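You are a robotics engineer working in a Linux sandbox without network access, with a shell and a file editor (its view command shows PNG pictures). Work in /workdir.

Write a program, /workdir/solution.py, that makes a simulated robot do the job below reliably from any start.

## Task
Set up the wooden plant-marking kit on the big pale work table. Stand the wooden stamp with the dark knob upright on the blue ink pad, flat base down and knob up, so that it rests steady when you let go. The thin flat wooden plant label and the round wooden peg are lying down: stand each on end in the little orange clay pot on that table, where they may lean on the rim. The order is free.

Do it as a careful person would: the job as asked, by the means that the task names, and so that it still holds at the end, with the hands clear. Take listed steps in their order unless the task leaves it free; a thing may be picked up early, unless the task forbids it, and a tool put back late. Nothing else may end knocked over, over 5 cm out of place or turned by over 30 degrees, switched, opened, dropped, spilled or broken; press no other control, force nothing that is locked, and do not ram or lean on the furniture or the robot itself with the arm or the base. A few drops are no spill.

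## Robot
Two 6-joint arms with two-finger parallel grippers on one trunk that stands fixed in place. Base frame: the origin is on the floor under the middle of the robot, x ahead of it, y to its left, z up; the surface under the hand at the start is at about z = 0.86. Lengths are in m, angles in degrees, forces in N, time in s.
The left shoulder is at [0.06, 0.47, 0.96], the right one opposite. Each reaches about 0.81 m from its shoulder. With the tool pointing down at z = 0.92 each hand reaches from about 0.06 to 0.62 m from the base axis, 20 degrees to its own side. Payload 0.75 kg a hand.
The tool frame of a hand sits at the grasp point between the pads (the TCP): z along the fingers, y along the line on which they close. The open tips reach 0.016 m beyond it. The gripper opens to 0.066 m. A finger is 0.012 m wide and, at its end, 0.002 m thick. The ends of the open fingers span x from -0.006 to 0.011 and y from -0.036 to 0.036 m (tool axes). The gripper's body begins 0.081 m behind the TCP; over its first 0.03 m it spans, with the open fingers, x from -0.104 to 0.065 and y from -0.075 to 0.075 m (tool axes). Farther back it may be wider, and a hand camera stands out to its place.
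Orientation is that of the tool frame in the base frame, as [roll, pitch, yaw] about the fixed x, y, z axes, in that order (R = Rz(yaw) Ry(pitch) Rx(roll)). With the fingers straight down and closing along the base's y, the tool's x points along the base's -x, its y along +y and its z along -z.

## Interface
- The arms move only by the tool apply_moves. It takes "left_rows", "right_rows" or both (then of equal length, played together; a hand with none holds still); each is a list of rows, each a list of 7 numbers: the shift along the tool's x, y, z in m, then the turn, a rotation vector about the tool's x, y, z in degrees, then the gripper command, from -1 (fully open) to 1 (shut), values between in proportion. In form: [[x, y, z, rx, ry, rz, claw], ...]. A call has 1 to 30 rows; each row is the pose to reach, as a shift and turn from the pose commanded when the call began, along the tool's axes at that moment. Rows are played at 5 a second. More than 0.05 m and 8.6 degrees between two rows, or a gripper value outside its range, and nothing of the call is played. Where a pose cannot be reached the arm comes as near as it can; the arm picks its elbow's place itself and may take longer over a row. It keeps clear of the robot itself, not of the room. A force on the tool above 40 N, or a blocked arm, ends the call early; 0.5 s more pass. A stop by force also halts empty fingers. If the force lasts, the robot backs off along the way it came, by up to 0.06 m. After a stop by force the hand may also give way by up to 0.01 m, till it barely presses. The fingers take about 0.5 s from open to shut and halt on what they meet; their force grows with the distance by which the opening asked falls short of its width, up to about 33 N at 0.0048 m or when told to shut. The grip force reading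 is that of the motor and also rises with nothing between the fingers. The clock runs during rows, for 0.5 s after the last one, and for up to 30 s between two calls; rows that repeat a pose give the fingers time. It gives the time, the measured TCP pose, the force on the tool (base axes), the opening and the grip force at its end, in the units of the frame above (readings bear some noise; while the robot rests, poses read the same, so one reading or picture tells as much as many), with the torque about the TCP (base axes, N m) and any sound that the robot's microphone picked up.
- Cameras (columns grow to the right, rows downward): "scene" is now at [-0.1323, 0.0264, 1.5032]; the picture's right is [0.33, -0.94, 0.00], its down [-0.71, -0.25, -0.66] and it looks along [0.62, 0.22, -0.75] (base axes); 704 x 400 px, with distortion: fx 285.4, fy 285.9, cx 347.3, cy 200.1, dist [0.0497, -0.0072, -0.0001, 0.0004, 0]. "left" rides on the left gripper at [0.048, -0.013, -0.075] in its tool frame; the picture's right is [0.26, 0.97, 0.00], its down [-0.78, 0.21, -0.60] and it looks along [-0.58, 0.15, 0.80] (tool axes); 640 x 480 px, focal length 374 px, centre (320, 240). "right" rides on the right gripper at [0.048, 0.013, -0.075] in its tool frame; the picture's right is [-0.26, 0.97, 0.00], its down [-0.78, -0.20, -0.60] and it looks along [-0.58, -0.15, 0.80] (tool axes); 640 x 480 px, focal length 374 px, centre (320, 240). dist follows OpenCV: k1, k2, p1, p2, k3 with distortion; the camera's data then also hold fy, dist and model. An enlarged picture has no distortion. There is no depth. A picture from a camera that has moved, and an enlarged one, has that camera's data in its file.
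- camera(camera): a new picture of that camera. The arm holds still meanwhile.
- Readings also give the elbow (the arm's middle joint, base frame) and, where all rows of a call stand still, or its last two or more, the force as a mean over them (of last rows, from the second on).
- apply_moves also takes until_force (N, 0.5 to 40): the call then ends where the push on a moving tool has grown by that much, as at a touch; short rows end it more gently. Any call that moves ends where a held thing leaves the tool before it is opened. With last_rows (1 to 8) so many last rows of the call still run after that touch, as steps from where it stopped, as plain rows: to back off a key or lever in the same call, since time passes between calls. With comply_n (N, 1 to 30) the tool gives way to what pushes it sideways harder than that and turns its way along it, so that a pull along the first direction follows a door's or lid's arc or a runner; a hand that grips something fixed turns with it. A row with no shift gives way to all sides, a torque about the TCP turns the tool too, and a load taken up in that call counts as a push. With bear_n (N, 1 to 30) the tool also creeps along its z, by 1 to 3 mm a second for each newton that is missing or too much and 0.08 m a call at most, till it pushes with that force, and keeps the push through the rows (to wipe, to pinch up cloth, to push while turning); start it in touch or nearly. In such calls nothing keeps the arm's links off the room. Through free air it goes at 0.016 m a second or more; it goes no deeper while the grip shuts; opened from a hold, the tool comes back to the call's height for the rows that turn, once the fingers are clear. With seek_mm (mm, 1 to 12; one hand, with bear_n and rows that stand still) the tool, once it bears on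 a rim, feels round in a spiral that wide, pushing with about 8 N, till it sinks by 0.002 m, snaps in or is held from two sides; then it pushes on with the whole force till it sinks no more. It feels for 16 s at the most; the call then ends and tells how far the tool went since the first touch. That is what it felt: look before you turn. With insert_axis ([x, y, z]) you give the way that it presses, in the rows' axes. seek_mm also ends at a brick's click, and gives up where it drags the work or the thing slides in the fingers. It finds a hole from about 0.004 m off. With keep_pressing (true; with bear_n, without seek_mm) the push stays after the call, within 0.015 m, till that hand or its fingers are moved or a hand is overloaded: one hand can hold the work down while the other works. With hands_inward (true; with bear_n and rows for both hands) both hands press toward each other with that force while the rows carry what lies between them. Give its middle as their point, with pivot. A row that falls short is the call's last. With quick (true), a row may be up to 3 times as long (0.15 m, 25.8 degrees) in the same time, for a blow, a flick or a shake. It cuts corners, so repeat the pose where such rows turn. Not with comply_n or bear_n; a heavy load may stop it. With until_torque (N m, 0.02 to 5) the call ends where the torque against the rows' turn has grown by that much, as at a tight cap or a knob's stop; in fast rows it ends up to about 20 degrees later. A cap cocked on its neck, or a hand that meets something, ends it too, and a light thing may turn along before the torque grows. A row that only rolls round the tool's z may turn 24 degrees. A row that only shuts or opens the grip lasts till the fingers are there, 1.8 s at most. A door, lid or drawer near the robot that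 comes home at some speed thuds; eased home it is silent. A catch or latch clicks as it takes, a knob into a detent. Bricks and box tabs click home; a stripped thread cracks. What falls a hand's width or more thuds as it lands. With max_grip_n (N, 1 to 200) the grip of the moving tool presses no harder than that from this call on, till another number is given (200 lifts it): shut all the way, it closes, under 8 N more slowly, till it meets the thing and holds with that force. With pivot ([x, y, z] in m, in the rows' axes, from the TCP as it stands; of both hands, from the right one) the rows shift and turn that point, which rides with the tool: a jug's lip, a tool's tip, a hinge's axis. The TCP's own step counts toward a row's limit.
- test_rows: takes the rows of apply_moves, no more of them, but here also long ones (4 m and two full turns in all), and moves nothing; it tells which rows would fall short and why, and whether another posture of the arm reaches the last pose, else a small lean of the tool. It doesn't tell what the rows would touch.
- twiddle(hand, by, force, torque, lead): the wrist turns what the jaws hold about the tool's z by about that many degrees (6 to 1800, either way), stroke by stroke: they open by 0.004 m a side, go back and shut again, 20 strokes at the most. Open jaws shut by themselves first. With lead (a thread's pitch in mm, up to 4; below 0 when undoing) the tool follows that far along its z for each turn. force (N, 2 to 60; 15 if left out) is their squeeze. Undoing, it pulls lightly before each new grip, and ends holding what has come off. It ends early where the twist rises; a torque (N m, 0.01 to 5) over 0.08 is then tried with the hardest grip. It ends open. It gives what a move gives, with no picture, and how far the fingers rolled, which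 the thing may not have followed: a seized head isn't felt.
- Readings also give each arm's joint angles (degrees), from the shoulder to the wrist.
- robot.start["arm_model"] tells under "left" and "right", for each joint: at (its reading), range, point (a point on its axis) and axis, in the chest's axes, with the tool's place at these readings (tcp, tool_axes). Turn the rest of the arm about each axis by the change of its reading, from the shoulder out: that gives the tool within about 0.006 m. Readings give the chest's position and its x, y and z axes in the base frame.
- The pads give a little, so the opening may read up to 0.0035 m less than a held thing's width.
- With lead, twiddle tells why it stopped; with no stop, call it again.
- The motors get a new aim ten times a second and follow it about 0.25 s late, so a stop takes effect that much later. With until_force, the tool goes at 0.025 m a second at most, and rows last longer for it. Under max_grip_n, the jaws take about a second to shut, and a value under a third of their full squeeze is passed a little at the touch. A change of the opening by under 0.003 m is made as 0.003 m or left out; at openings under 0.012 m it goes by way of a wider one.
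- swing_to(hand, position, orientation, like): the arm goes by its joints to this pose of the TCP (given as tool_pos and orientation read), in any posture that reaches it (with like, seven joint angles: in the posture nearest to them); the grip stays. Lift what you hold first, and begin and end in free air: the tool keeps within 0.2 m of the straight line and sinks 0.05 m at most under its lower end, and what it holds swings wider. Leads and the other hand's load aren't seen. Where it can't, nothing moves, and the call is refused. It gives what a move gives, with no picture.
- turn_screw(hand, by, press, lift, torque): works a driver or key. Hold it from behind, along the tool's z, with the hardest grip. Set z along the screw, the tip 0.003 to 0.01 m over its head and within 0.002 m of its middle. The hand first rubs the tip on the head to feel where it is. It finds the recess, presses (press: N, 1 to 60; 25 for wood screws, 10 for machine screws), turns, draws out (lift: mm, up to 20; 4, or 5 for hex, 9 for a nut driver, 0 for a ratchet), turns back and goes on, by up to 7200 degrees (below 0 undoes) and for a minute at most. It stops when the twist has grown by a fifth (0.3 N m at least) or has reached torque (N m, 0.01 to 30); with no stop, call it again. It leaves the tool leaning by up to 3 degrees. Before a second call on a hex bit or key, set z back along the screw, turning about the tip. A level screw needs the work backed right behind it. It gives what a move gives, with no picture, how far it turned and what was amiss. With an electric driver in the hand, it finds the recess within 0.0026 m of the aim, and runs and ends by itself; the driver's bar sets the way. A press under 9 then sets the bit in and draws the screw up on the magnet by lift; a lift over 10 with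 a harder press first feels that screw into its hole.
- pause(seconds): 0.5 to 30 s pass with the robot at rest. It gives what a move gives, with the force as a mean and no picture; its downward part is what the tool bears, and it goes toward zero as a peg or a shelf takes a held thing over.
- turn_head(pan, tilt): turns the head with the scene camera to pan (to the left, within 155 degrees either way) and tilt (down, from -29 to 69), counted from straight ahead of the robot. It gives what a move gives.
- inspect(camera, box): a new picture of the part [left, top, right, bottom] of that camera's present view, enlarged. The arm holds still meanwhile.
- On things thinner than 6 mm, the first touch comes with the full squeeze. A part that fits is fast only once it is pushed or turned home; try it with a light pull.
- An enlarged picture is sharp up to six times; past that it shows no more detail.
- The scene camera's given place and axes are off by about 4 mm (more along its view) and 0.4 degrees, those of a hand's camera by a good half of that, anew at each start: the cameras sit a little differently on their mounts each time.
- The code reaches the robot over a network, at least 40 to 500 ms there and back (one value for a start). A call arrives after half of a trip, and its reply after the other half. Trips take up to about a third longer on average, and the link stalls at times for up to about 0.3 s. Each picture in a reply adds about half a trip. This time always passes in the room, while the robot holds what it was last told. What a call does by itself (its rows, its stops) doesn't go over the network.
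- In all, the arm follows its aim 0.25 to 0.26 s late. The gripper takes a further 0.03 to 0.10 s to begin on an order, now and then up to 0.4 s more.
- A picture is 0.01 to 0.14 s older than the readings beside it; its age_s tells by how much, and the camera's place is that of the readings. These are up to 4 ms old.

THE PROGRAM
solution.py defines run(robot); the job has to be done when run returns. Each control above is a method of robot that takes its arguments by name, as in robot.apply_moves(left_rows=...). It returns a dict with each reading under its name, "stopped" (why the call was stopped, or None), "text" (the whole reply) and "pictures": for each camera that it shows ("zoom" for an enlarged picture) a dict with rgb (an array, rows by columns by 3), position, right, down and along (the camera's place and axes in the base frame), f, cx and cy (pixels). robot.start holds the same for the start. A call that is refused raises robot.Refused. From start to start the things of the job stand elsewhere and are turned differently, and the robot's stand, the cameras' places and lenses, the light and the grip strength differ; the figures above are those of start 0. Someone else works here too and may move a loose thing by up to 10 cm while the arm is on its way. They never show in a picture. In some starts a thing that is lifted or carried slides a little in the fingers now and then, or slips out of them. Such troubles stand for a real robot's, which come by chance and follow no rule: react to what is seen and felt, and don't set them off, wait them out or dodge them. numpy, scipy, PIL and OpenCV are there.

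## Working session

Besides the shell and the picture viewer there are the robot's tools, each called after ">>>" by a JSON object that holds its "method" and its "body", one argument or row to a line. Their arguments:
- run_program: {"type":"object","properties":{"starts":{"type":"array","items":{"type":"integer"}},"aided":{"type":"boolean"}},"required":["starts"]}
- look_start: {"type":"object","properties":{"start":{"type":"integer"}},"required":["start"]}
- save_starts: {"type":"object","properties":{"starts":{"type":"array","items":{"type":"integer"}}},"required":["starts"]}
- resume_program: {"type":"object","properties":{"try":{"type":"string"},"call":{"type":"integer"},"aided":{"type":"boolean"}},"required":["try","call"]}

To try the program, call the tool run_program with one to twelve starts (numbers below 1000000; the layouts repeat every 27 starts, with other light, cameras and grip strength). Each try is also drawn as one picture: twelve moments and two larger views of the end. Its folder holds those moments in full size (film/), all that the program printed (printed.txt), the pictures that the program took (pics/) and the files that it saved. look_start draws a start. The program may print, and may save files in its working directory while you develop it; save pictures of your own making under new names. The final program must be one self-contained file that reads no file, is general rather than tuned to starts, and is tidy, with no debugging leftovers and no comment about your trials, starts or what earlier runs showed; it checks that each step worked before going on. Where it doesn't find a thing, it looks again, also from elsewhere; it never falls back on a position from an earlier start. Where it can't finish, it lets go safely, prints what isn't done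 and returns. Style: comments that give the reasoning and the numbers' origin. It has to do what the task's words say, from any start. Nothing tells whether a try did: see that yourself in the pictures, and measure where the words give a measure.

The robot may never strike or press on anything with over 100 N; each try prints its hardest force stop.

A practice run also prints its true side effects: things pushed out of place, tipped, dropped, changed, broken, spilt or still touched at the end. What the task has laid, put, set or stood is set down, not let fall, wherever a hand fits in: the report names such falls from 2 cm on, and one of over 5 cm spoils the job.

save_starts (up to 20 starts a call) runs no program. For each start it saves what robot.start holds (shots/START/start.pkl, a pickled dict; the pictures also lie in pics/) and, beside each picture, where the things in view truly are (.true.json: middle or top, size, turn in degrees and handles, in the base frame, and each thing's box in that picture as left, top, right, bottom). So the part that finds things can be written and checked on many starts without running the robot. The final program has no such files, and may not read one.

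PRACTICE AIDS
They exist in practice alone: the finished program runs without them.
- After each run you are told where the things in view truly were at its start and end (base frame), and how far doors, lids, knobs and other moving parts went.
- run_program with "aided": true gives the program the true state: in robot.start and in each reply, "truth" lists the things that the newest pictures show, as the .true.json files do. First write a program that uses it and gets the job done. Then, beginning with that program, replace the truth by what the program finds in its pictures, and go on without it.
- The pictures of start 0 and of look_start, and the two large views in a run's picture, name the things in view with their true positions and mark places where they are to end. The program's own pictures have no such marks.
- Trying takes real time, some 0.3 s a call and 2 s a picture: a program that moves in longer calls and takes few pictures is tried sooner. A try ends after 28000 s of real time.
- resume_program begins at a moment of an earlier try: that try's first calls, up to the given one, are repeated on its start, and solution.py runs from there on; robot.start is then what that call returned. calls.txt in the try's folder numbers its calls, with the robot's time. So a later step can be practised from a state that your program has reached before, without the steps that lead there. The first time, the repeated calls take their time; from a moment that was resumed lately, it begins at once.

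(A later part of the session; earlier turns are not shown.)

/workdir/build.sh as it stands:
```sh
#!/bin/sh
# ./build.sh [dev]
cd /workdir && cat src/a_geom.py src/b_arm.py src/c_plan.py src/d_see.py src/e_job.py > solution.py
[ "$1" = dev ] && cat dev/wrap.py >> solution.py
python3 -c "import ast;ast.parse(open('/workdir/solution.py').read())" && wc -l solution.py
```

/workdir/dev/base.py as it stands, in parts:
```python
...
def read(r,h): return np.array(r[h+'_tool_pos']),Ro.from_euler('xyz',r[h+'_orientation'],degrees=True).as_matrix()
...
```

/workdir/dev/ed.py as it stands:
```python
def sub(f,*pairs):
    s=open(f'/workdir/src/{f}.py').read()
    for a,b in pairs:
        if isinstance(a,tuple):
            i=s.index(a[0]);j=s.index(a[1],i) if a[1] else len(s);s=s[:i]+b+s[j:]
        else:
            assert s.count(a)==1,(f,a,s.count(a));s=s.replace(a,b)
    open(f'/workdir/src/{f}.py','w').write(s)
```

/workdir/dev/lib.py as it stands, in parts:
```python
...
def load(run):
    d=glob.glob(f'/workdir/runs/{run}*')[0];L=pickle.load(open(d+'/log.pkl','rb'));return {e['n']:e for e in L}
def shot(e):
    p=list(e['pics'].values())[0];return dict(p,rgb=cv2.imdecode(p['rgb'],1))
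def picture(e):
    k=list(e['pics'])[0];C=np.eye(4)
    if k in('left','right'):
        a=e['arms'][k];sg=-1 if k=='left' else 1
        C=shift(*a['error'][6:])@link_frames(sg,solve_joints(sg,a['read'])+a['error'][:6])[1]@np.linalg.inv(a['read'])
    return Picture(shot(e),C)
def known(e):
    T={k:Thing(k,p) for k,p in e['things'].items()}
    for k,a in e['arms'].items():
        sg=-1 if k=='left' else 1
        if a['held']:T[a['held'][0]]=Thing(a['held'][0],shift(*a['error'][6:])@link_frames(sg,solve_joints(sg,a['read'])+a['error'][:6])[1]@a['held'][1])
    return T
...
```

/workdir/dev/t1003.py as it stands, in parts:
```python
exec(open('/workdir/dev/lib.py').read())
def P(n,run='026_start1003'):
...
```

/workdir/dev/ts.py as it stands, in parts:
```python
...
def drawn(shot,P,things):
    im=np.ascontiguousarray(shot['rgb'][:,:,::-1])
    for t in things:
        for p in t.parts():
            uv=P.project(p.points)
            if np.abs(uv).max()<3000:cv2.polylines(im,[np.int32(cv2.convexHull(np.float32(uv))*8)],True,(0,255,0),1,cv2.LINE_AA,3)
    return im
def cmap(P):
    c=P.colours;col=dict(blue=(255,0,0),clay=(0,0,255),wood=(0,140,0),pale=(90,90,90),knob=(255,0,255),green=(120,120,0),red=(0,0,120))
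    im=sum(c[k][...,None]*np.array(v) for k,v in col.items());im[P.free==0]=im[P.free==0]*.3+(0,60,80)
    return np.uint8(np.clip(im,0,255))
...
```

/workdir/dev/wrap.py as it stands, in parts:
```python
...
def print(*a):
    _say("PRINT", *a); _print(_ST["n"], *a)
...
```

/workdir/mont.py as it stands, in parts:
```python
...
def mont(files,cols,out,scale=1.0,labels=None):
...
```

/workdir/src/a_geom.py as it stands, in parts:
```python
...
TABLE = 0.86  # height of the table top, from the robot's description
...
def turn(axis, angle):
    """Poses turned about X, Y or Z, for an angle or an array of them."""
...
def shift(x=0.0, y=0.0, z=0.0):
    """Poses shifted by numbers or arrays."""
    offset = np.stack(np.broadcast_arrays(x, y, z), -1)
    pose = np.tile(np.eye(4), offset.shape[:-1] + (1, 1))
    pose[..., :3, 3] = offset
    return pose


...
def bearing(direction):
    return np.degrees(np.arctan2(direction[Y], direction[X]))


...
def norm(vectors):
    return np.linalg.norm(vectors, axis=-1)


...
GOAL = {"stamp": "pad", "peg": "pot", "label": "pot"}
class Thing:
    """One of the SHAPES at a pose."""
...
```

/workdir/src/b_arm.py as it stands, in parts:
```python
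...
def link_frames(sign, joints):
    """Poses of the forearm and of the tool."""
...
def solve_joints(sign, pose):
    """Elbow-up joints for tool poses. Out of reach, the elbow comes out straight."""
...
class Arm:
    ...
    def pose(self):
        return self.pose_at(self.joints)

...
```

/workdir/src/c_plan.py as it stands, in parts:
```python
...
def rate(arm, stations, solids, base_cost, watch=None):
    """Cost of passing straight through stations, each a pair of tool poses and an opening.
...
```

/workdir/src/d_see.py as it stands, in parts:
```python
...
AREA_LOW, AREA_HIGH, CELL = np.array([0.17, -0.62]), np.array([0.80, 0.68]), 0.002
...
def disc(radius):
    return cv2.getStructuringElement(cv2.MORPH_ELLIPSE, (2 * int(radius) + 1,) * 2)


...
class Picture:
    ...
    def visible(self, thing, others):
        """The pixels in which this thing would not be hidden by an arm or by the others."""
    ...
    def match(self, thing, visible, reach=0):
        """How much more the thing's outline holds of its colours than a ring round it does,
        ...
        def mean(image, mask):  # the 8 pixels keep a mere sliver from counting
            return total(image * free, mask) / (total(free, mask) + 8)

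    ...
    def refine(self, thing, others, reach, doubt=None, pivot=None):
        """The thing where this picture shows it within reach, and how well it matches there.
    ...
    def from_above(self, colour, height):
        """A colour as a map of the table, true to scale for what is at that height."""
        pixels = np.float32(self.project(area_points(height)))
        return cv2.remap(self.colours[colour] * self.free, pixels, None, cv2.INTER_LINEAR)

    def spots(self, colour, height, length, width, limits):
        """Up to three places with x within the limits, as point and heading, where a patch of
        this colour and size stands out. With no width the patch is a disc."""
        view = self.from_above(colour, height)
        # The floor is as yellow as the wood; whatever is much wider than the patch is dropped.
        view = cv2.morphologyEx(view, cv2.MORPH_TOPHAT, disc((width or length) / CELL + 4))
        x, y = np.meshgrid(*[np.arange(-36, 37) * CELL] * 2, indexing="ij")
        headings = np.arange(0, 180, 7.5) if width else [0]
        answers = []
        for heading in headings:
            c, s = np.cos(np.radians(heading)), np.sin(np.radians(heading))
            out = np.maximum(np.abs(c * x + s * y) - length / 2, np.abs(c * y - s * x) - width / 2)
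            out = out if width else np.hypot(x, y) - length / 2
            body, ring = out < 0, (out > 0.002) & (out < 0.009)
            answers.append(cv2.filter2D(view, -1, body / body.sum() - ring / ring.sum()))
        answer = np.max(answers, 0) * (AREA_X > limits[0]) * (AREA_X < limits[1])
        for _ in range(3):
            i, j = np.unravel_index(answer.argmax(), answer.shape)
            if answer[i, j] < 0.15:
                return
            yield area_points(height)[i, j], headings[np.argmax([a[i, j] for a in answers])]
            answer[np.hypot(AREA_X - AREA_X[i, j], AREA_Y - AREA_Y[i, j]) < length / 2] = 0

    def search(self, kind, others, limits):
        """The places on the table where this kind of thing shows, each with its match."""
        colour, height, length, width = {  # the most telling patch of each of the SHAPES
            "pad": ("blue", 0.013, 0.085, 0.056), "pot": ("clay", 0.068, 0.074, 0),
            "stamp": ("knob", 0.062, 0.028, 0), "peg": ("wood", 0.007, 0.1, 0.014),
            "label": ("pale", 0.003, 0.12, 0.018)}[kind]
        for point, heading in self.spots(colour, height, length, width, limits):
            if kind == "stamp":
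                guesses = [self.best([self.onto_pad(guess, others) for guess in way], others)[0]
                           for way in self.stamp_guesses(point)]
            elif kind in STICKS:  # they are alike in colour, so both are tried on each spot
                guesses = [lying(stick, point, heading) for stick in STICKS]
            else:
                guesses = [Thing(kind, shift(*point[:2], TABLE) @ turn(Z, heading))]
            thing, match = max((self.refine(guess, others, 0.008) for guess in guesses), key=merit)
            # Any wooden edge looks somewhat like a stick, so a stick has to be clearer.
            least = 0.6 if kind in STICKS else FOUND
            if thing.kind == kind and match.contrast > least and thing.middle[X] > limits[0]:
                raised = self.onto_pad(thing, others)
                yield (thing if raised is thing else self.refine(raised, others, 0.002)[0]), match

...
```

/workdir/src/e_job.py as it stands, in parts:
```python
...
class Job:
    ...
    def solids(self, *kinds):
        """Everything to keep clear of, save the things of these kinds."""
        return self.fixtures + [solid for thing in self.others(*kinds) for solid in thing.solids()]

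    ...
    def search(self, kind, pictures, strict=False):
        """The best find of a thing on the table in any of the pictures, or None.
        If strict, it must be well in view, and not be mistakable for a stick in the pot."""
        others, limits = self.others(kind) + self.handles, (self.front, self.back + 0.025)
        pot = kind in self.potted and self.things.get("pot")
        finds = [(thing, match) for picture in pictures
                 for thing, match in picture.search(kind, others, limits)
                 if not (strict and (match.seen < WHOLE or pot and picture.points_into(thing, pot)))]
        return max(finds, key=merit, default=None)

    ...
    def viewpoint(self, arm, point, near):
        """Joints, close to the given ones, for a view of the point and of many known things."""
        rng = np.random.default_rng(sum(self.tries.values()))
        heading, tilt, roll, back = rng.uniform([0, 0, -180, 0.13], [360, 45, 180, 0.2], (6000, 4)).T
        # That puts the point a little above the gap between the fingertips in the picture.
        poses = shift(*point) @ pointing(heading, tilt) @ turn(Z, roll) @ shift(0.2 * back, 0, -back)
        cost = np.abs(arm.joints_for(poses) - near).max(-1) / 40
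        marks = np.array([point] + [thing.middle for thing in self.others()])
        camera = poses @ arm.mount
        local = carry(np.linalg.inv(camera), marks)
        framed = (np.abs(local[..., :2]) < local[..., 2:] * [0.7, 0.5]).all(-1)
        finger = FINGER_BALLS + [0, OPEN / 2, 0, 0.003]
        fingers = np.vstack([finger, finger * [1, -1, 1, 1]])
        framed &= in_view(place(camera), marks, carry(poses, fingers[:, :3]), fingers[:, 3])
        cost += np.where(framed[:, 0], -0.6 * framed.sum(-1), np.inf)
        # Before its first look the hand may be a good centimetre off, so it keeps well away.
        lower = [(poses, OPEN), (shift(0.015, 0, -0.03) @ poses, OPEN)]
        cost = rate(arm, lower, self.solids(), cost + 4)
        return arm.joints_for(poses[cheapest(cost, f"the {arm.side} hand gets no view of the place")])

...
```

```bash
cd /workdir && cat > /tmp/t1.py <<'E'
exec(open('dev/lib.py').read())
L=load('027_start1015')
for n in (48,49,50,113,114):
    e=L[n];P=picture(e);K=known(load('027_start1015')[48])
    others=[t for k,t in K.items() if k!='pad']
    print(n,'known',K['pad'].middle*1000,bearing(K['pad'].pose[:3,0]),P.match(K['pad'],P.visible(K['pad'],others)))
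    t,m=P.refine(K['pad'],others,.008);print('  refine known',t.middle*1000,bearing(t.pose[:3,0]),m)
    for p,h in P.spots('blue',.013,.085,.056,(.21,.675)):
        t,m=P.refine(Thing('pad',shift(*p[:2],TABLE)@turn(Z,h)),others,.008)
        print('  spot',p*1000,h,'->',t.middle*1000,bearing(t.pose[:3,0]),m)
e=L[50];P=picture(e)
v=P.from_above('blue',.013);th=cv2.morphologyEx(v,cv2.MORPH_TOPHAT,disc(.056/CELL+4))
g=lambda x:cv2.cvtColor(np.uint8(x*255),cv2.COLOR_GRAY2BGR)[130:240,380:490].repeat(5,0).repeat(5,1)
mont([drawn(shot(e),P,K.values()),cmap(P),g(v),g(th)],2,'v/a.png',.8,['a','b','c','d'])
E
python3 /tmp/t1.py
```

```text
48 known [540.79 254.18 867.5 ] 56.09716623074376 Match(contrast=0, seen=0, offset=array([0., 0.]))
  refine known [540.79 254.18 867.5 ] 56.09716623074376 Match(contrast=0, seen=0, offset=array([0., 0.]))
49 known [540.79 254.18 867.5 ] 56.09716623074376 Match(contrast=np.float64(0.7845766171813011), seen=np.float64(0.516), offset=array([0, 0]))
  refine known [540.36 255.53 867.5 ] 56.32289650584531 Match(contrast=np.float64(0.8129967637360096), seen=np.float64(0.5210420841683366), offset=array([0, 0]))
  spot [514. 240. 873.] 112.5 -> [525.04 245.64 867.5 ] 114.58750209284057 Match(contrast=np.float64(0.4466419368982315), seen=np.float64(0.7371702637889688), offset=array([0, 0]))
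  spot [524. 282. 873.] 82.5 -> [524.  282.  867.5] 82.5 Match(contrast=np.float64(0.21967476606369019), seen=np.float64(0.7839101964452759), offset=array([ 2, -5]))
  spot [506. 198. 873.] 67.5 -> [506.  198.  867.5] 67.5 Match(contrast=np.float64(0.19195771217346191), seen=np.float64(1.0), offset=array([-5, -4]))
50 known [540.79 254.18 867.5 ] 56.09716623074376 Match(contrast=np.float64(0.8287204429507256), seen=np.float64(0.5856955380577428), offset=array([0, 0]))
  refine known [540.71 254.3  867.5 ] 56.44094762177933 Match(contrast=np.float64(0.8335490748286247), seen=np.float64(0.5874098463468171), offset=array([0, 0]))
  spot [516. 238. 873.] 120.0 -> [523.13 244.2  867.5 ] 126.54760398131229 Match(contrast=np.float64(0.4692324176430702), seen=np.float64(0.8125107915443625), offset=array([0, 0]))
  spot [524. 280. 873.] 45.0 -> [513.25 272.92 867.5 ] 56.68376844650061 Match(contrast=np.float64(0.3141820356249809), seen=np.float64(0.9228557975863009), offset=array([0, 0]))
  spot [506. 196. 873.] 67.5 -> [506.  196.  867.5] 67.5 Match(contrast=np.float64(0.1915072575211525), seen=np.float64(1.0), offset=array([-24, -16]))
113 known [540.79 254.18 867.5 ] 56.09716623074376 Match(contrast=np.float64(0.7810907363891602), seen=np.float64(0.516), offset=array([0, 0]))
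  refine known [540.22 255.41 867.5 ] 56.171630305973444 Match(contrast=np.float64(0.8117549493908882), seen=np.float64(0.5215646940822467), offset=array([0, 0]))
  spot [514. 240. 873.] 112.5 -> [524.95 245.63 867.5 ] 114.61330285459019 Match(contrast=np.float64(0.44541729986667633), seen=np.float64(0.7369179068650984), offset=array([0, 0]))
  spot [524. 282. 873.] 82.5 -> [524.  282.  867.5] 82.5 Match(contrast=np.float64(0.2205020636320114), seen=np.float64(0.7839101964452759), offset=array([ 2, -5]))
  spot [506. 198. 873.] 67.5 -> [506.  198.  867.5] 67.5 Match(contrast=np.float64(0.19112741202116013), seen=np.float64(1.0), offset=array([-5, -4]))
114 known [540.79 254.18 867.5 ] 56.09716623074376 Match(contrast=np.float64(0.8275942802429199), seen=np.float64(0.5856637400078627), offset=array([0, 0]))
  refine known [540.7  254.37 867.5 ] 56.50816005804479 Match(contrast=np.float64(0.8336400836706161), seen=np.float64(0.5869076850739251), offset=array([0, 0]))
  spot [516. 238. 873.] 120.0 -> [523.07 244.18 867.5 ] 126.59172895432096 Match(contrast=np.float64(0.46710197627544403), seen=np.float64(0.8123953511277455), offset=array([0, 0]))
  spot [524. 280. 873.] 45.0 -> [513.19 273.07 867.5 ] 56.62657804030694 Match(contrast=np.float64(0.3119662180542946), seen=np.float64(0.9248187506207171), offset=array([0, 0]))
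  spot [506. 196. 873.] 67.5 -> [506.  196.  867.5] 67.5 Match(contrast=np.float64(0.19141895323991776), seen=np.float64(1.0), offset=array([-24, -16]))
```

View /workdir/v/a.png

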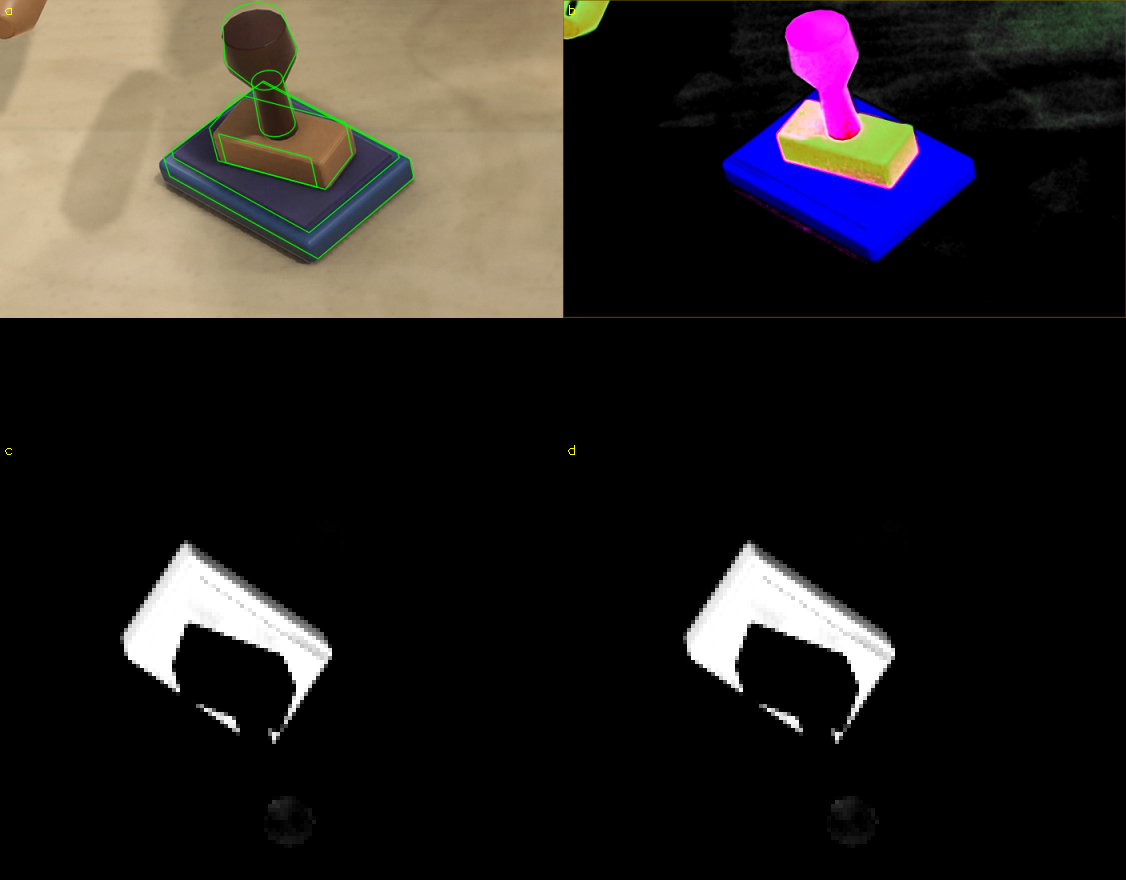

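```bash
cd /workdir && cat dev/nm.py; ls runs | sed 's/_start.*//' | sort | uniq -c | tr '\n' ' '; python3 - <<'E'
import pickle
L=pickle.load(open('runs/027_start1015/log.pkl','rb'))
e=[x for x in L if x['n']==75][0]
print([t for t in e['rep']['truth'] if 'peg' in str(t) or 'pot' in str(t)])
E
```

```text
# near misses in aided runs: tilts and shifts of things that are not in a hand
import sys,glob,pickle,numpy as np
N={'rubber stamp':'stamp','ink pad':'pad','dolly peg':'peg','seedling pot':'pot','plant label':'label'}
for run in sys.argv[1:]:
  for d in sorted(glob.glob(f'/workdir/runs/{run}*'),key=lambda d:int(d.split('start')[1])):
    L=pickle.load(open(d+'/log.pkl','rb'));last={};R={};held=set();out=[];ev=open(d+'/events.txt').read()
    for e in L:
        r=e['rep']
        if not isinstance(r,dict):continue
        R.update({k:v for k,v in r.items() if k!='truth'});R['truth']=r.get('truth');r=R;gripping=max(r.get('left_grasp_force',0),r.get('right_grasp_force',0))>5
        for t in r.get('truth') or []:
            k=N.get(t['name'])
            if not k:continue
            c=np.array(t['centre'])*1000
            if k in('pot','pad') and t['tilt']>2:out.append(f"{e['n']}:{k}-tilt{t['tilt']}")
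            if k in last:
                m=np.linalg.norm(c-last[k][0]);near=min(np.linalg.norm(np.array(r[s+'_tool_pos'])*1000-c) for s in('left','right'))
                if m>2.5 and (k in('pot','pad') or not(gripping or last[k][1]) or near>110 and last[k][2]>110):out.append(f"{e['n']}:{k}{m:.0f}")
                last[k]=(c,gripping,near)
            else:last[k]=(c,False,999)
    print(d.split('/')[-1],' '.join(out))
      1 003       1 004       4 005       1 006       1 007       4 008       6 009       1 010       8 011       9 012       8 013       8 014       8 015       4 017       6 018      12 019      12 020      12 021      12 022      12 023       4 024       4 025      12 026      12 027 [{'name': 'dolly peg', 'centre': [0.584, -0.064, 0.994], 'size': [0.1, 0.015, 0.015], 'yaw': -83.0, 'tilt': 100, 'foot_top_z': [0.942, 1.045]}, {'name': 'seedling pot', 'centre': [0.57, -0.071, 0.894], 'size': [0.074, 0.074, 0.068], 'yaw': -126.0, 'tilt': 0, 'foot_top_z': [0.86, 0.928]}, {'name': 'pottery mug', 'centre': [0.696, -0.169, 0.906], 'size': [0.117, 0.078, 0.093], 'yaw': -140.0, 'tilt': 0, 'foot_top_z': [0.86, 0.953]}]
```

```bash
cd /workdir && cat src/b_arm.py
```

```text
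# --------------------------------------------------------------------------------- one arm

# Shoulder and link lengths as in robot.start["arm_model"]. Six joints move, counted from the
# shoulder out; sign is -1 for the left arm and 1 for its mirror image, the right.
SHOULDER = np.array([0.06, -0.47, 0.96])
ELBOW_AHEAD, UPPER_ARM, FOREARM, HAND = 0.06, 0.3, 0.3, 0.2
# Joint ranges in use: inside the true ones by what calibration may add, and off the straight
# elbow and the straight wrist, where a small step of the tool swings the joints wide.
JOINT_LOW = np.array([-60, -70, 26, -160, 20, -162])
JOINT_HIGH = np.array([170, 66, 145, 160, 119, 162])
OPEN = 0.066  # this and the fingertips are from the gripper's description
TIP = np.array([0.0025, 0, 0.016])  # middle of the fingertips' edge in the tool frame
TIP_HALF_WIDTH = 0.005

# Balls (x, y, z, radius; mm, tool frame) that cover the hand as the head camera shows it.
FINGER_BALLS = np.array([(2.5, 1, 10, 6), (1, 3, -3, 11), (7, 6, -20, 11), (-7, 6, -20, 11),
                         (13, 9, -40, 13), (-13, 9, -40, 13), (11, 12, -62, 16),
                         (-11, 12, -62, 16)]) / 1000
BODY_BALLS = np.array([(4, y, -89, 27) for y in (-55, -20, 20, 55)]  # rail
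                      + [(53, -11, -83, 18), (53, 11, -83, 18)]  # camera, on either hand
                      + [(-12, 0, -118, 36), (-58, 0, -117, 30), (-88, 0, -117, 35)]  # motor, mount
                      + [(0, 0, -160, 38), (0, 0, -200, 42)]) / 1000  # wrist
FOREARM_BALLS = np.array([(0, 0, z, 0.04) for z in np.linspace(0, 0.25, 6)])


def link_frames(sign, joints):
    """Poses of the forearm and of the tool."""
    q = np.moveaxis(joints, -1, 0)
    forearm = (shift(*SHOULDER * [1, sign, 1]) @ turn(Z, sign * q[0]) @ turn(Y, q[1])
               @ shift(ELBOW_AHEAD, 0, UPPER_ARM) @ turn(Y, q[2]))
    tool = (forearm @ turn(Z, sign * q[3]) @ shift(z=FOREARM) @ turn(Y, q[4])
            @ turn(Z, sign * q[5]) @ shift(z=HAND))
    return forearm, tool


def solve_joints(sign, pose):
    """Elbow-up joints for tool poses. Out of reach, the elbow comes out straight."""
    x, y, z = np.moveaxis(place(pose) - HAND * pose[..., :3, Z] - SHOULDER * [1, sign, 1], -1, 0)
    heading, out = np.degrees(np.arctan2(y, x)), np.hypot(x, y)
    span, upper = np.hypot(out, z), np.hypot(ELBOW_AHEAD, UPPER_ARM)

    def corner(beside, opposite):
        cosine = (beside ** 2 + span ** 2 - opposite ** 2) / (2 * beside * span)
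        return np.degrees(np.arccos(np.clip(cosine, -1, 1)))

    slope = np.degrees(np.arctan2(out, z))
    shoulder = slope - corner(upper, FOREARM) - np.degrees(np.arctan2(ELBOW_AHEAD, UPPER_ARM))
    forearm = slope + corner(FOREARM, upper)
    m = turn(Y, -forearm) @ turn(Z, -heading) @ pose
    return np.stack([sign * heading, shoulder, forearm - shoulder,
                     sign * np.degrees(np.arctan2(m[..., 1, 2], m[..., 0, 2])),
                     np.degrees(np.arccos(np.clip(m[..., 2, 2], -1, 1))),
                     sign * np.degrees(np.arctan2(m[..., 2, 1], -m[..., 2, 0]))], -1)


class Arm:
    """An arm that knows how wrong its readings are and how far its soft joints trail."""

    def __init__(self, robot, side):
        self.robot, self.side = robot, side
        self.sign = -1 if side == "left" else 1
        # The error is told as six joint offsets and a shift of the shoulder, with their
        # covariance: the hand is off by up to 7 degrees, mostly in the wrist's two rolls...
        self.error = np.zeros(9)
        self.doubt = np.diag(np.array([0.7, 1.1, 1.0, 3.3, 1.7, 2.7, 0.007, 0.007, 0.007]) ** 2)
        # ...yet in a usual working posture by only some millimetres at the fingertips...
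        tips = self.sensitivity(np.array([40.0, 15, 65, 0, 100, 0]))[3:]
        self.learn(tips, np.zeros(3), np.eye(3) * 0.004 ** 2)
        # ...to which the head camera's own error adds (4 mm and 0.4 degrees at 0.8 m).
        self.doubt[6:, 6:] += np.diag([0.008, 0.007, 0.003]) ** 2
        # How far each joint's command has to lead it, going down (row 0) and up (row 1).
        # These are a little under what joint friction takes; every move refines them.
        self.lead = np.array([[-0.1, -1.1, -0.7, -0.2, -0.3, -0.3], [0.1, 0.5, 0.3, 0.2, 0.3, 0.3]])
        self.rising = np.zeros(6, int)
        self.claw = -1.0
        self.held = None  # the thing in the fingers, in the tool frame
        self.rested = None  # that thing as it lay or stood before it was lifted
        self.note(robot.start)
        self.aim = self.read_pose
        self.mount = np.linalg.inv(self.read_pose) @ camera_pose(robot.start["pictures"][side])

    def note(self, reply):
        """Take this arm's readings from a reply."""
        self.read_pose = shift(*reply[f"{self.side}_tool_pos"])
        self.read_pose[:3, :3] = Rotation.from_euler(
            "xyz", reply[f"{self.side}_orientation"], degrees=True).as_matrix()
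        self.opening = reply[f"{self.side}_opening"]
        self.upthrust = reply[f"{self.side}_wrist_force"][Z]

    # Where the arm truly is.

    @property
    def joints(self):
        return solve_joints(self.sign, self.read_pose) + self.error[:6]

    @property
    def pose(self):
        return self.pose_at(self.joints)

    def pose_at(self, joints):
        return shift(*self.error[6:]) @ link_frames(self.sign, joints)[1]

    def joints_for(self, pose):
        return solve_joints(self.sign, shift(*-self.error[6:]) @ pose)

    def sensitivity(self, joints):
        """The tool's twist about the TCP for a unit of each of the nine errors."""
        small = 0.01
        pose, nudged = self.pose_at(joints), self.pose_at(joints + small * np.eye(6))
        spin = Rotation.from_matrix(nudged[:, :3, :3] @ pose[:3, :3].T).as_rotvec()
        return np.c_[np.c_[spin, place(nudged) - place(pose)].T / small, np.eye(6)[:, 3:]]

    def learn(self, rows, surprise, noise):
        """Kalman step: rows @ error was measured that much beyond what was believed."""
        gain = self.doubt @ rows.T @ np.linalg.inv(rows @ self.doubt @ rows.T + noise)
        self.error = self.error + gain @ surprise
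        self.doubt = self.doubt - gain @ rows @ self.doubt

    def balls(self, joints, opening, held=None):
        """Centres and radii of the balls round the arm: first the body's, then the fingers',
        then those of a held thing."""
        finger = FINGER_BALLS + [0, opening / 2, 0, 0]
        hand = [BODY_BALLS, finger, finger * [1, -1, 1, 1]] + ([cover(held)] if held else [])
        hand = np.vstack(hand)
        forearm, tool = link_frames(self.sign, joints)
        centres = [carry(forearm, FOREARM_BALLS[:, :3]), carry(tool, hand[:, :3])]
        return np.concatenate(centres, -2) + self.error[6:], np.r_[FOREARM_BALLS[:, 3], hand[:, 3]]

    # Moving.

    def play(self, aims):
        """Command a chain of tool poses, cut into rows and calls that the robot accepts."""
        chain = [self.aim]
        for aim in aims:
            offset, rotation = step_between(chain[-1], aim)
            count = int(max(norm(offset) / 0.045, norm(rotation) / 8)) + 1  # limits: 0.05 and 8.6
            chain += [blend(chain[-1], aim, (k + 1) / count) for k in range(count)]
        for first in range(1, len(chain), 22):  # 22 rows stay under half a turn
            rows = [[*map(float, np.r_[step_between(self.aim, aim)]), self.claw]
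                    for aim in chain[first:first + 22]]
            reply = self.robot.apply_moves(**{f"{self.side}_rows": rows})
            self.aim = chain[first:first + 22][-1]
            self.note(reply)
            offset, rotation = step_between(self.aim, self.read_pose)
            # Friction alone leaves a stretched arm up to 45 mm behind its aim.
            short = any("out of reach" in name for name in reply) or norm(offset) > 0.07
            if reply["stopped"] or short or norm(rotation) > 12:
                self.halt(reply)
                raise Setback(f"the {self.side} arm was stopped ({reply['stopped'] or 'short'})")

    def halt(self, reply):
        """Aim at where the tool is, so that rows count from a known pose again."""
        self.aim = self.read_pose
        if not reply["stopped"]:  # a stop by force has done that already
            self.note(self.robot.swing_to(hand=self.side, position=reply[f"{self.side}_tool_pos"],
                                          orientation=reply[f"{self.side}_orientation"]))

    def follow(self, path):
        """Go through a path of true joints, leading each joint by its friction."""
        began, reached, aims = self.joints, self.joints, []
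        for joints in path:
            moving = np.abs(joints - reached) > 0.08  # less is lost in the readings' rounding
            self.rising = np.where(moving, joints > reached, self.rising)
            reached = np.where(moving, joints, reached)
            command = joints - self.error[:6] + self.lead[self.rising, range(6)]
            aims.append(link_frames(self.sign, command)[1])
        # The error drifts with posture: by about this much over a swing of 60 degrees.
        drift = np.array([0.1, 0.1, 0.1, 0.25, 0.25, 0.25, 0.0015, 0.0015, 0.0015])
        self.doubt = self.doubt + np.diag(drift ** 2) * np.abs(path[-1] - began).max() / 60
        self.play(aims)
        self.lead[self.rising, range(6)] += np.clip(path[-1] - self.joints, -1, 1)
        self.lead = np.clip(self.lead, -4, 4)  # more would be an obstacle, not friction

    def line(self, pose, pace=0.012):
        """A straight move at so many metres a row."""
        here = self.pose
        offset, rotation = step_between(here, pose)
        count = int(max(norm(offset) / pace, norm(rotation) / 4)) + 1
        poses = [blend(here, pose, (k + 1) / count) for k in range(count)]
        self.follow(self.joints_for(np.array(poses)))

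    def settle(self, pose, within=0.0015):
        """A straight move, repeated while the soft joints leave the tool short of the pose.
        Friction hardly lets them come closer than 1.5 mm."""
        for _ in range(4):
            offset, rotation = step_between(self.pose, pose)
            if norm(offset) < within and norm(rotation) < 1:
                break
            self.line(pose)

    def above(self, pose, height):
        """The pose from which the shoulder alone lowers the tool by that height into this one."""
        joints = self.joints_for(pose)
        joints[1] += height / self.sensitivity(joints)[5, 1]
        return self.pose_at(joints)

    def lower(self, pose, beyond):
        """Feel down to the pose, or that far beyond it, and tell whether the hand was stopped.

        The shoulder is level with the work, so it alone moves the hand nearly straight down, and
        no joint has to turn back through its friction. Friction also drowns light forces, so
        touch is told from the hand staying behind: 4 mm is under 10 N, and is taken off again.
        """
        step, behind = 0.003, 0
        command = solve_joints(self.sign, self.aim)
        command[1] = max(command[1], solve_joints(self.sign, self.read_pose)[1])
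        self.rising[1] = True
        height = place(self.pose)[Z] - place(pose)[Z]
        while height > step / 2 - beyond:
            command[1] -= step / self.sensitivity(self.joints)[5, 1]
            self.play([link_frames(self.sign, command)[1]])
            sunk = height - (place(self.pose)[Z] - place(pose)[Z])
            height -= sunk
            behind = 0 if sunk > 0.7 * step else behind + step - sunk
            # Friction makes the hand hang back by up to 7 mm too, but seldom stops it dead,
            # and reads under 15 N.
            sure = sunk < 0.0004 and (height < 0.004 or self.upthrust > 15)
            if behind > (0.004 if sure else 0.011):
                self.play([shift(z=behind) @ self.aim])
                return True
        return False

    def grip(self, opening):
        self.claw = float(np.clip(1 - 2 * opening / OPEN, -1, 1))
        self.play([self.aim] * 3)  # 0.6 s, and the fingers take 0.5


def cover(thing):
    """Balls (x, y, z, radius) that cover a stick or the stamp."""
    if thing.kind == "stamp":
        balls = [(x, 0, 0.013, 0.015) for x in (-0.015, 0, 0.015)]
        balls += [(0, 0, 0.036, 0.008), (0, 0, KNOB + 0.002, 0.015)]
    elif thing.kind == "label":
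        balls = [(0, y, z, 0.004) for y in (-0.006, 0.006) for z in np.linspace(0.003, 0.117, 10)]
    else:
        balls = [(0, 0, z, 0.007) for z in np.linspace(0.006, 0.094, 9)]
    balls = np.array(balls)
    return np.c_[carry(thing.pose, balls[:, :3]), balls[:, 3]]
```

```bash
cd /workdir && cat > dev/ae.py <<'E'
# error of the held stick relative to the pot on arrival, in aided runs
exec(open('dev/lib.py').read())
import re
N={'rubber stamp':'stamp','ink pad':'pad','dolly peg':'peg','seedling pot':'pot','plant label':'label'}
rows=[]
for run in sys.argv[1:]:
  for d in sorted(glob.glob(f'/workdir/runs/{run}*'),key=lambda d:int(d.split('start')[1])):
    if not os.path.exists(d+'/log.pkl'):continue
    L=pickle.load(open(d+'/log.pkl','rb'));ev=open(d+'/events.txt').read().split('\n');E={e['n']:e for e in L}
    saw={'left':0,'right':0};done=set()
    for l in ev:
        m=re.match(r"\s*(\d+)\s+\S+ look (left|right) (\S+) (\[.*?\])",l)
        if not m:continue
        n,side,tg,seen=int(m[1]),m[2],m[3],eval(m[4])
        if tg=='pot' and n+1 in E and E[n+1]['name']=='inspect' and E[n]['arms'][side]['held']:
            k=E[n]['arms'][side]['held'][0];T={N.get(t['name']):np.array(t['centre']) for t in E[n+1]['rep'].get('truth') or []}
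            if k in T and 'pot' in T and k not in done:
                done.add(k);o=[]
                for e in(E[n],E[n+1]):
                    K=known(e);o.append(((T[k]-T['pot'])-(K[k].middle-K['pot'].middle))*1000)
                a=E[n]['arms'][side];tool=link_frames(1 if side=='right' else -1,solve_joints(1 if side=='right' else -1,a['read']))[1]
                rows.append((d.split('/')[-1],n,k,saw[side],'pot' in seen,np.degrees(np.arccos(-tool[2,2])),o[0],o[1]))
        saw[side]+='pot' in seen
rows=[r for r in rows if norm(r[6])<35]
for name,f in(('never',lambda r:r[3]==0),('seen',lambda r:r[3]>0)):
    e=np.array([r[6] for r in rows if f(r)]);print(name,len(e),'mean',e.mean(0),'sd',e.std(0),'norm pct',np.percentile(norm(e),[50,90,100]))
print('seen at arrival',np.mean([r[4] for r in rows]))
for r in sorted(rows,key=lambda r:-norm(r[6]))[:16]:print(*r[:5],round(r[5]),r[6].round(),r[7].round())
E
python3 dev/ae.py 020 021 022 023 027
```

```text
never 8 mean [ 4.32  4.01 -3.54] sd [2.73 3.56 4.19] norm pct [ 9.65 12.1  12.91]
seen 112 mean [ 2.11 -1.18 -0.71] sd [3.8  4.21 3.06] norm pct [ 4.48 10.46 25.59]
seen at arrival 0.025
021_start72 72 peg 1 False 70 [ -8. -22. -10.] [ -8. -22. -10.]
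027_start1018 68 peg 1 False 52 [19. -9. -5.] [19. -9. -5.]
027_start1019 69 peg 2 False 71 [-4. 18. -7.] [-4. 18. -7.]
027_start1016 111 label 5 False 54 [ -4.   7. -12.] [ -4.   7. -12.]
021_start83 69 peg 5 False 64 [ -2. -12.  -5.] [ -2. -12.  -5.]
021_start84 125 label 5 False 90 [12. -0.  6.] [12. -0.  6.]
027_start1020 71 peg 0 False 68 [  7.   5. -10.] [  7.   5. -10.]
021_start84 68 peg 4 False 48 [-7. -9. -6.] [-6. -8. -5.]
020_start69 119 label 3 False 81 [  1. -12.   0.] [  1. -12.   0.]
021_start81 85 peg 0 False 44 [ 5.  9. -6.] [ 5.  9. -6.]
023_start105 215 label 2 False 93 [-9.  4.  5.] [-9.  4.  5.]
023_start102 74 peg 0 False 67 [ 1.  6. -9.] [ 1.  6. -9.]
022_start94 124 label 1 False 42 [10.  1. -4.] [10.  1. -4.]
027_start1002 124 label 5 False 93 [ 7. -6.  6.] [ 7. -6.  6.]
022_start97 85 peg 3 False 88 [ 8. -7.  1.] [ 8. -7.  1.]
022_start84 128 label 5 False 62 [10.  2.  0.] [10.  2.  0.]
```

```bash
cd /workdir && cat > dev/tpad.py <<'E'
# pad search from scratch with the stamp standing on it
exec(open('dev/lib.py').read())
def spots2(self,close):
    orig=self.from_above
    def fa(c,h):
        v=orig(c,h);return cv2.morphologyEx(v,cv2.MORPH_CLOSE,disc(close/CELL)) if close else v
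    self.from_above=fa;o=list(self.search('pad',self.oth,(.2,.69)));del self.from_above;return o
res={c:[] for c in(0,.02,.03)}
for run in sys.argv[1:]:
  for d in sorted(glob.glob(f'/workdir/runs/{run}*'),key=lambda d:int(d.split('start')[1])):
    L=pickle.load(open(d+'/log.pkl','rb'))
    for a,b in zip(L,L[1:]):
        if a['name']==b['name']=='inspect' and 'things' in a and a['kw']['box'][2]-a['kw']['box'][0]>300 and b['kw']['box'][2]-b['kw']['box'][0]>300:
            K=known(a)
            if 'stamp' in K and 'pad' in K and norm((K['stamp'].middle-K['pad'].middle)[:2])<.03 and not any(x['held'] for x in a['arms'].values()):
                Ps=[picture(a),picture(b)];o=[]
                for c in res:
                    f=[]
                    for P in Ps:P.oth=[t for k,t in K.items() if k!='pad'];f+=spots2(P,c)
                    t,m=max(f,key=merit) if f else (None,None)
                    res[c].append((norm(t.middle-K['pad'].middle)*1000,m.contrast) if t else (99,0));o.append(res[c][-1])
                if max(x[0] for x in o)>3:print(d.split('/')[-1],a['n'],np.round(o,2).tolist(),flush=True)
                break
for c,r in res.items():r=np.array(r);print(c,len(r),'>3mm',(r[:,0]>3).sum(),'min contrast',np.sort(r[:,1])[:4])
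E
(timeout 550 python3 dev/tpad.py 019 020 021 > /tmp/p1.txt 2>&1 &  timeout 550 python3 dev/tpad.py 022 023 027 > /tmp/p2.txt 2>&1; wait); cat /tmp/p1.txt /tmp/p2.txt
```

```text
0 29 >3mm 0 min contrast [0.73 0.73 0.74 0.75]
0.02 29 >3mm 0 min contrast [0.73 0.73 0.74 0.74]
0.03 29 >3mm 0 min contrast [0.73 0.73 0.74 0.75]
027_start1015 48 [[99.0, 0.0], [1.36, 0.82], [1.36, 0.82]]
0 27 >3mm 1 min contrast [0.   0.71 0.74 0.74]
0.02 27 >3mm 0 min contrast [0.71 0.74 0.74 0.75]
0.03 27 >3mm 0 min contrast [0.71 0.74 0.75 0.75]
```

```bash
cd /workdir && cat > /tmp/e.py <<'E'
exec(open('dev/ed.py').read())
sub('d_see',
('''        view = self.from_above(colour, height)
        # The floor''','''        view = self.from_above(colour, height)
        if colour == "blue":  # fill the bite that the stamp takes out of the pad's outline
            view = cv2.morphologyEx(view, cv2.MORPH_CLOSE, disc(0.02 / CELL))
        # The floor'''),
('''    def search(self, kind, others, limits):
        """The places on the table where this kind of thing shows, each with its match."""
''','''    def search(self, kind, others, limits, last=None):
        """The places on the table where this kind of thing shows, each with its match.
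        The pad and the pot are also tried where they last were, since things on them mislead."""
'''),
('''        for point, heading in self.spots(colour, height, length, width, limits):
''','''        spots = list(self.spots(colour, height, length, width, limits))
        if last and kind not in GOAL:
            spots.append((last.middle, bearing(last.pose[:3, X])))
        for point, heading in spots:
'''))
sub('e_job',
('picture.search(kind, others, limits)\n','picture.search(kind, others, limits, self.things.get(kind))\n'),
('''        cost += np.where(framed[:, 0], -0.6 * framed.sum(-1), np.inf)
''','''        # The pot counts most, because a hand that stands a stick in it looks past it.
        worth = [0.6] + [2 if thing.kind == "pot" else 0.6 for thing in self.others()]
        cost -= np.where(framed[:, 0], framed @ worth, -np.inf)
'''),
('rate(arm, lower, self.solids(), cost + 4)','rate(arm, lower, self.solids(), cost)'))
E
python3 /tmp/e.py && ./build.sh dev && grep -n "self.things\[kind\] = self.find" src/e_job.py && awk 'length>104' src/*.py
```

```text
1748 solution.py
133:            self.things[kind] = self.find(kind, tiles, strict=kind in STICKS)
```

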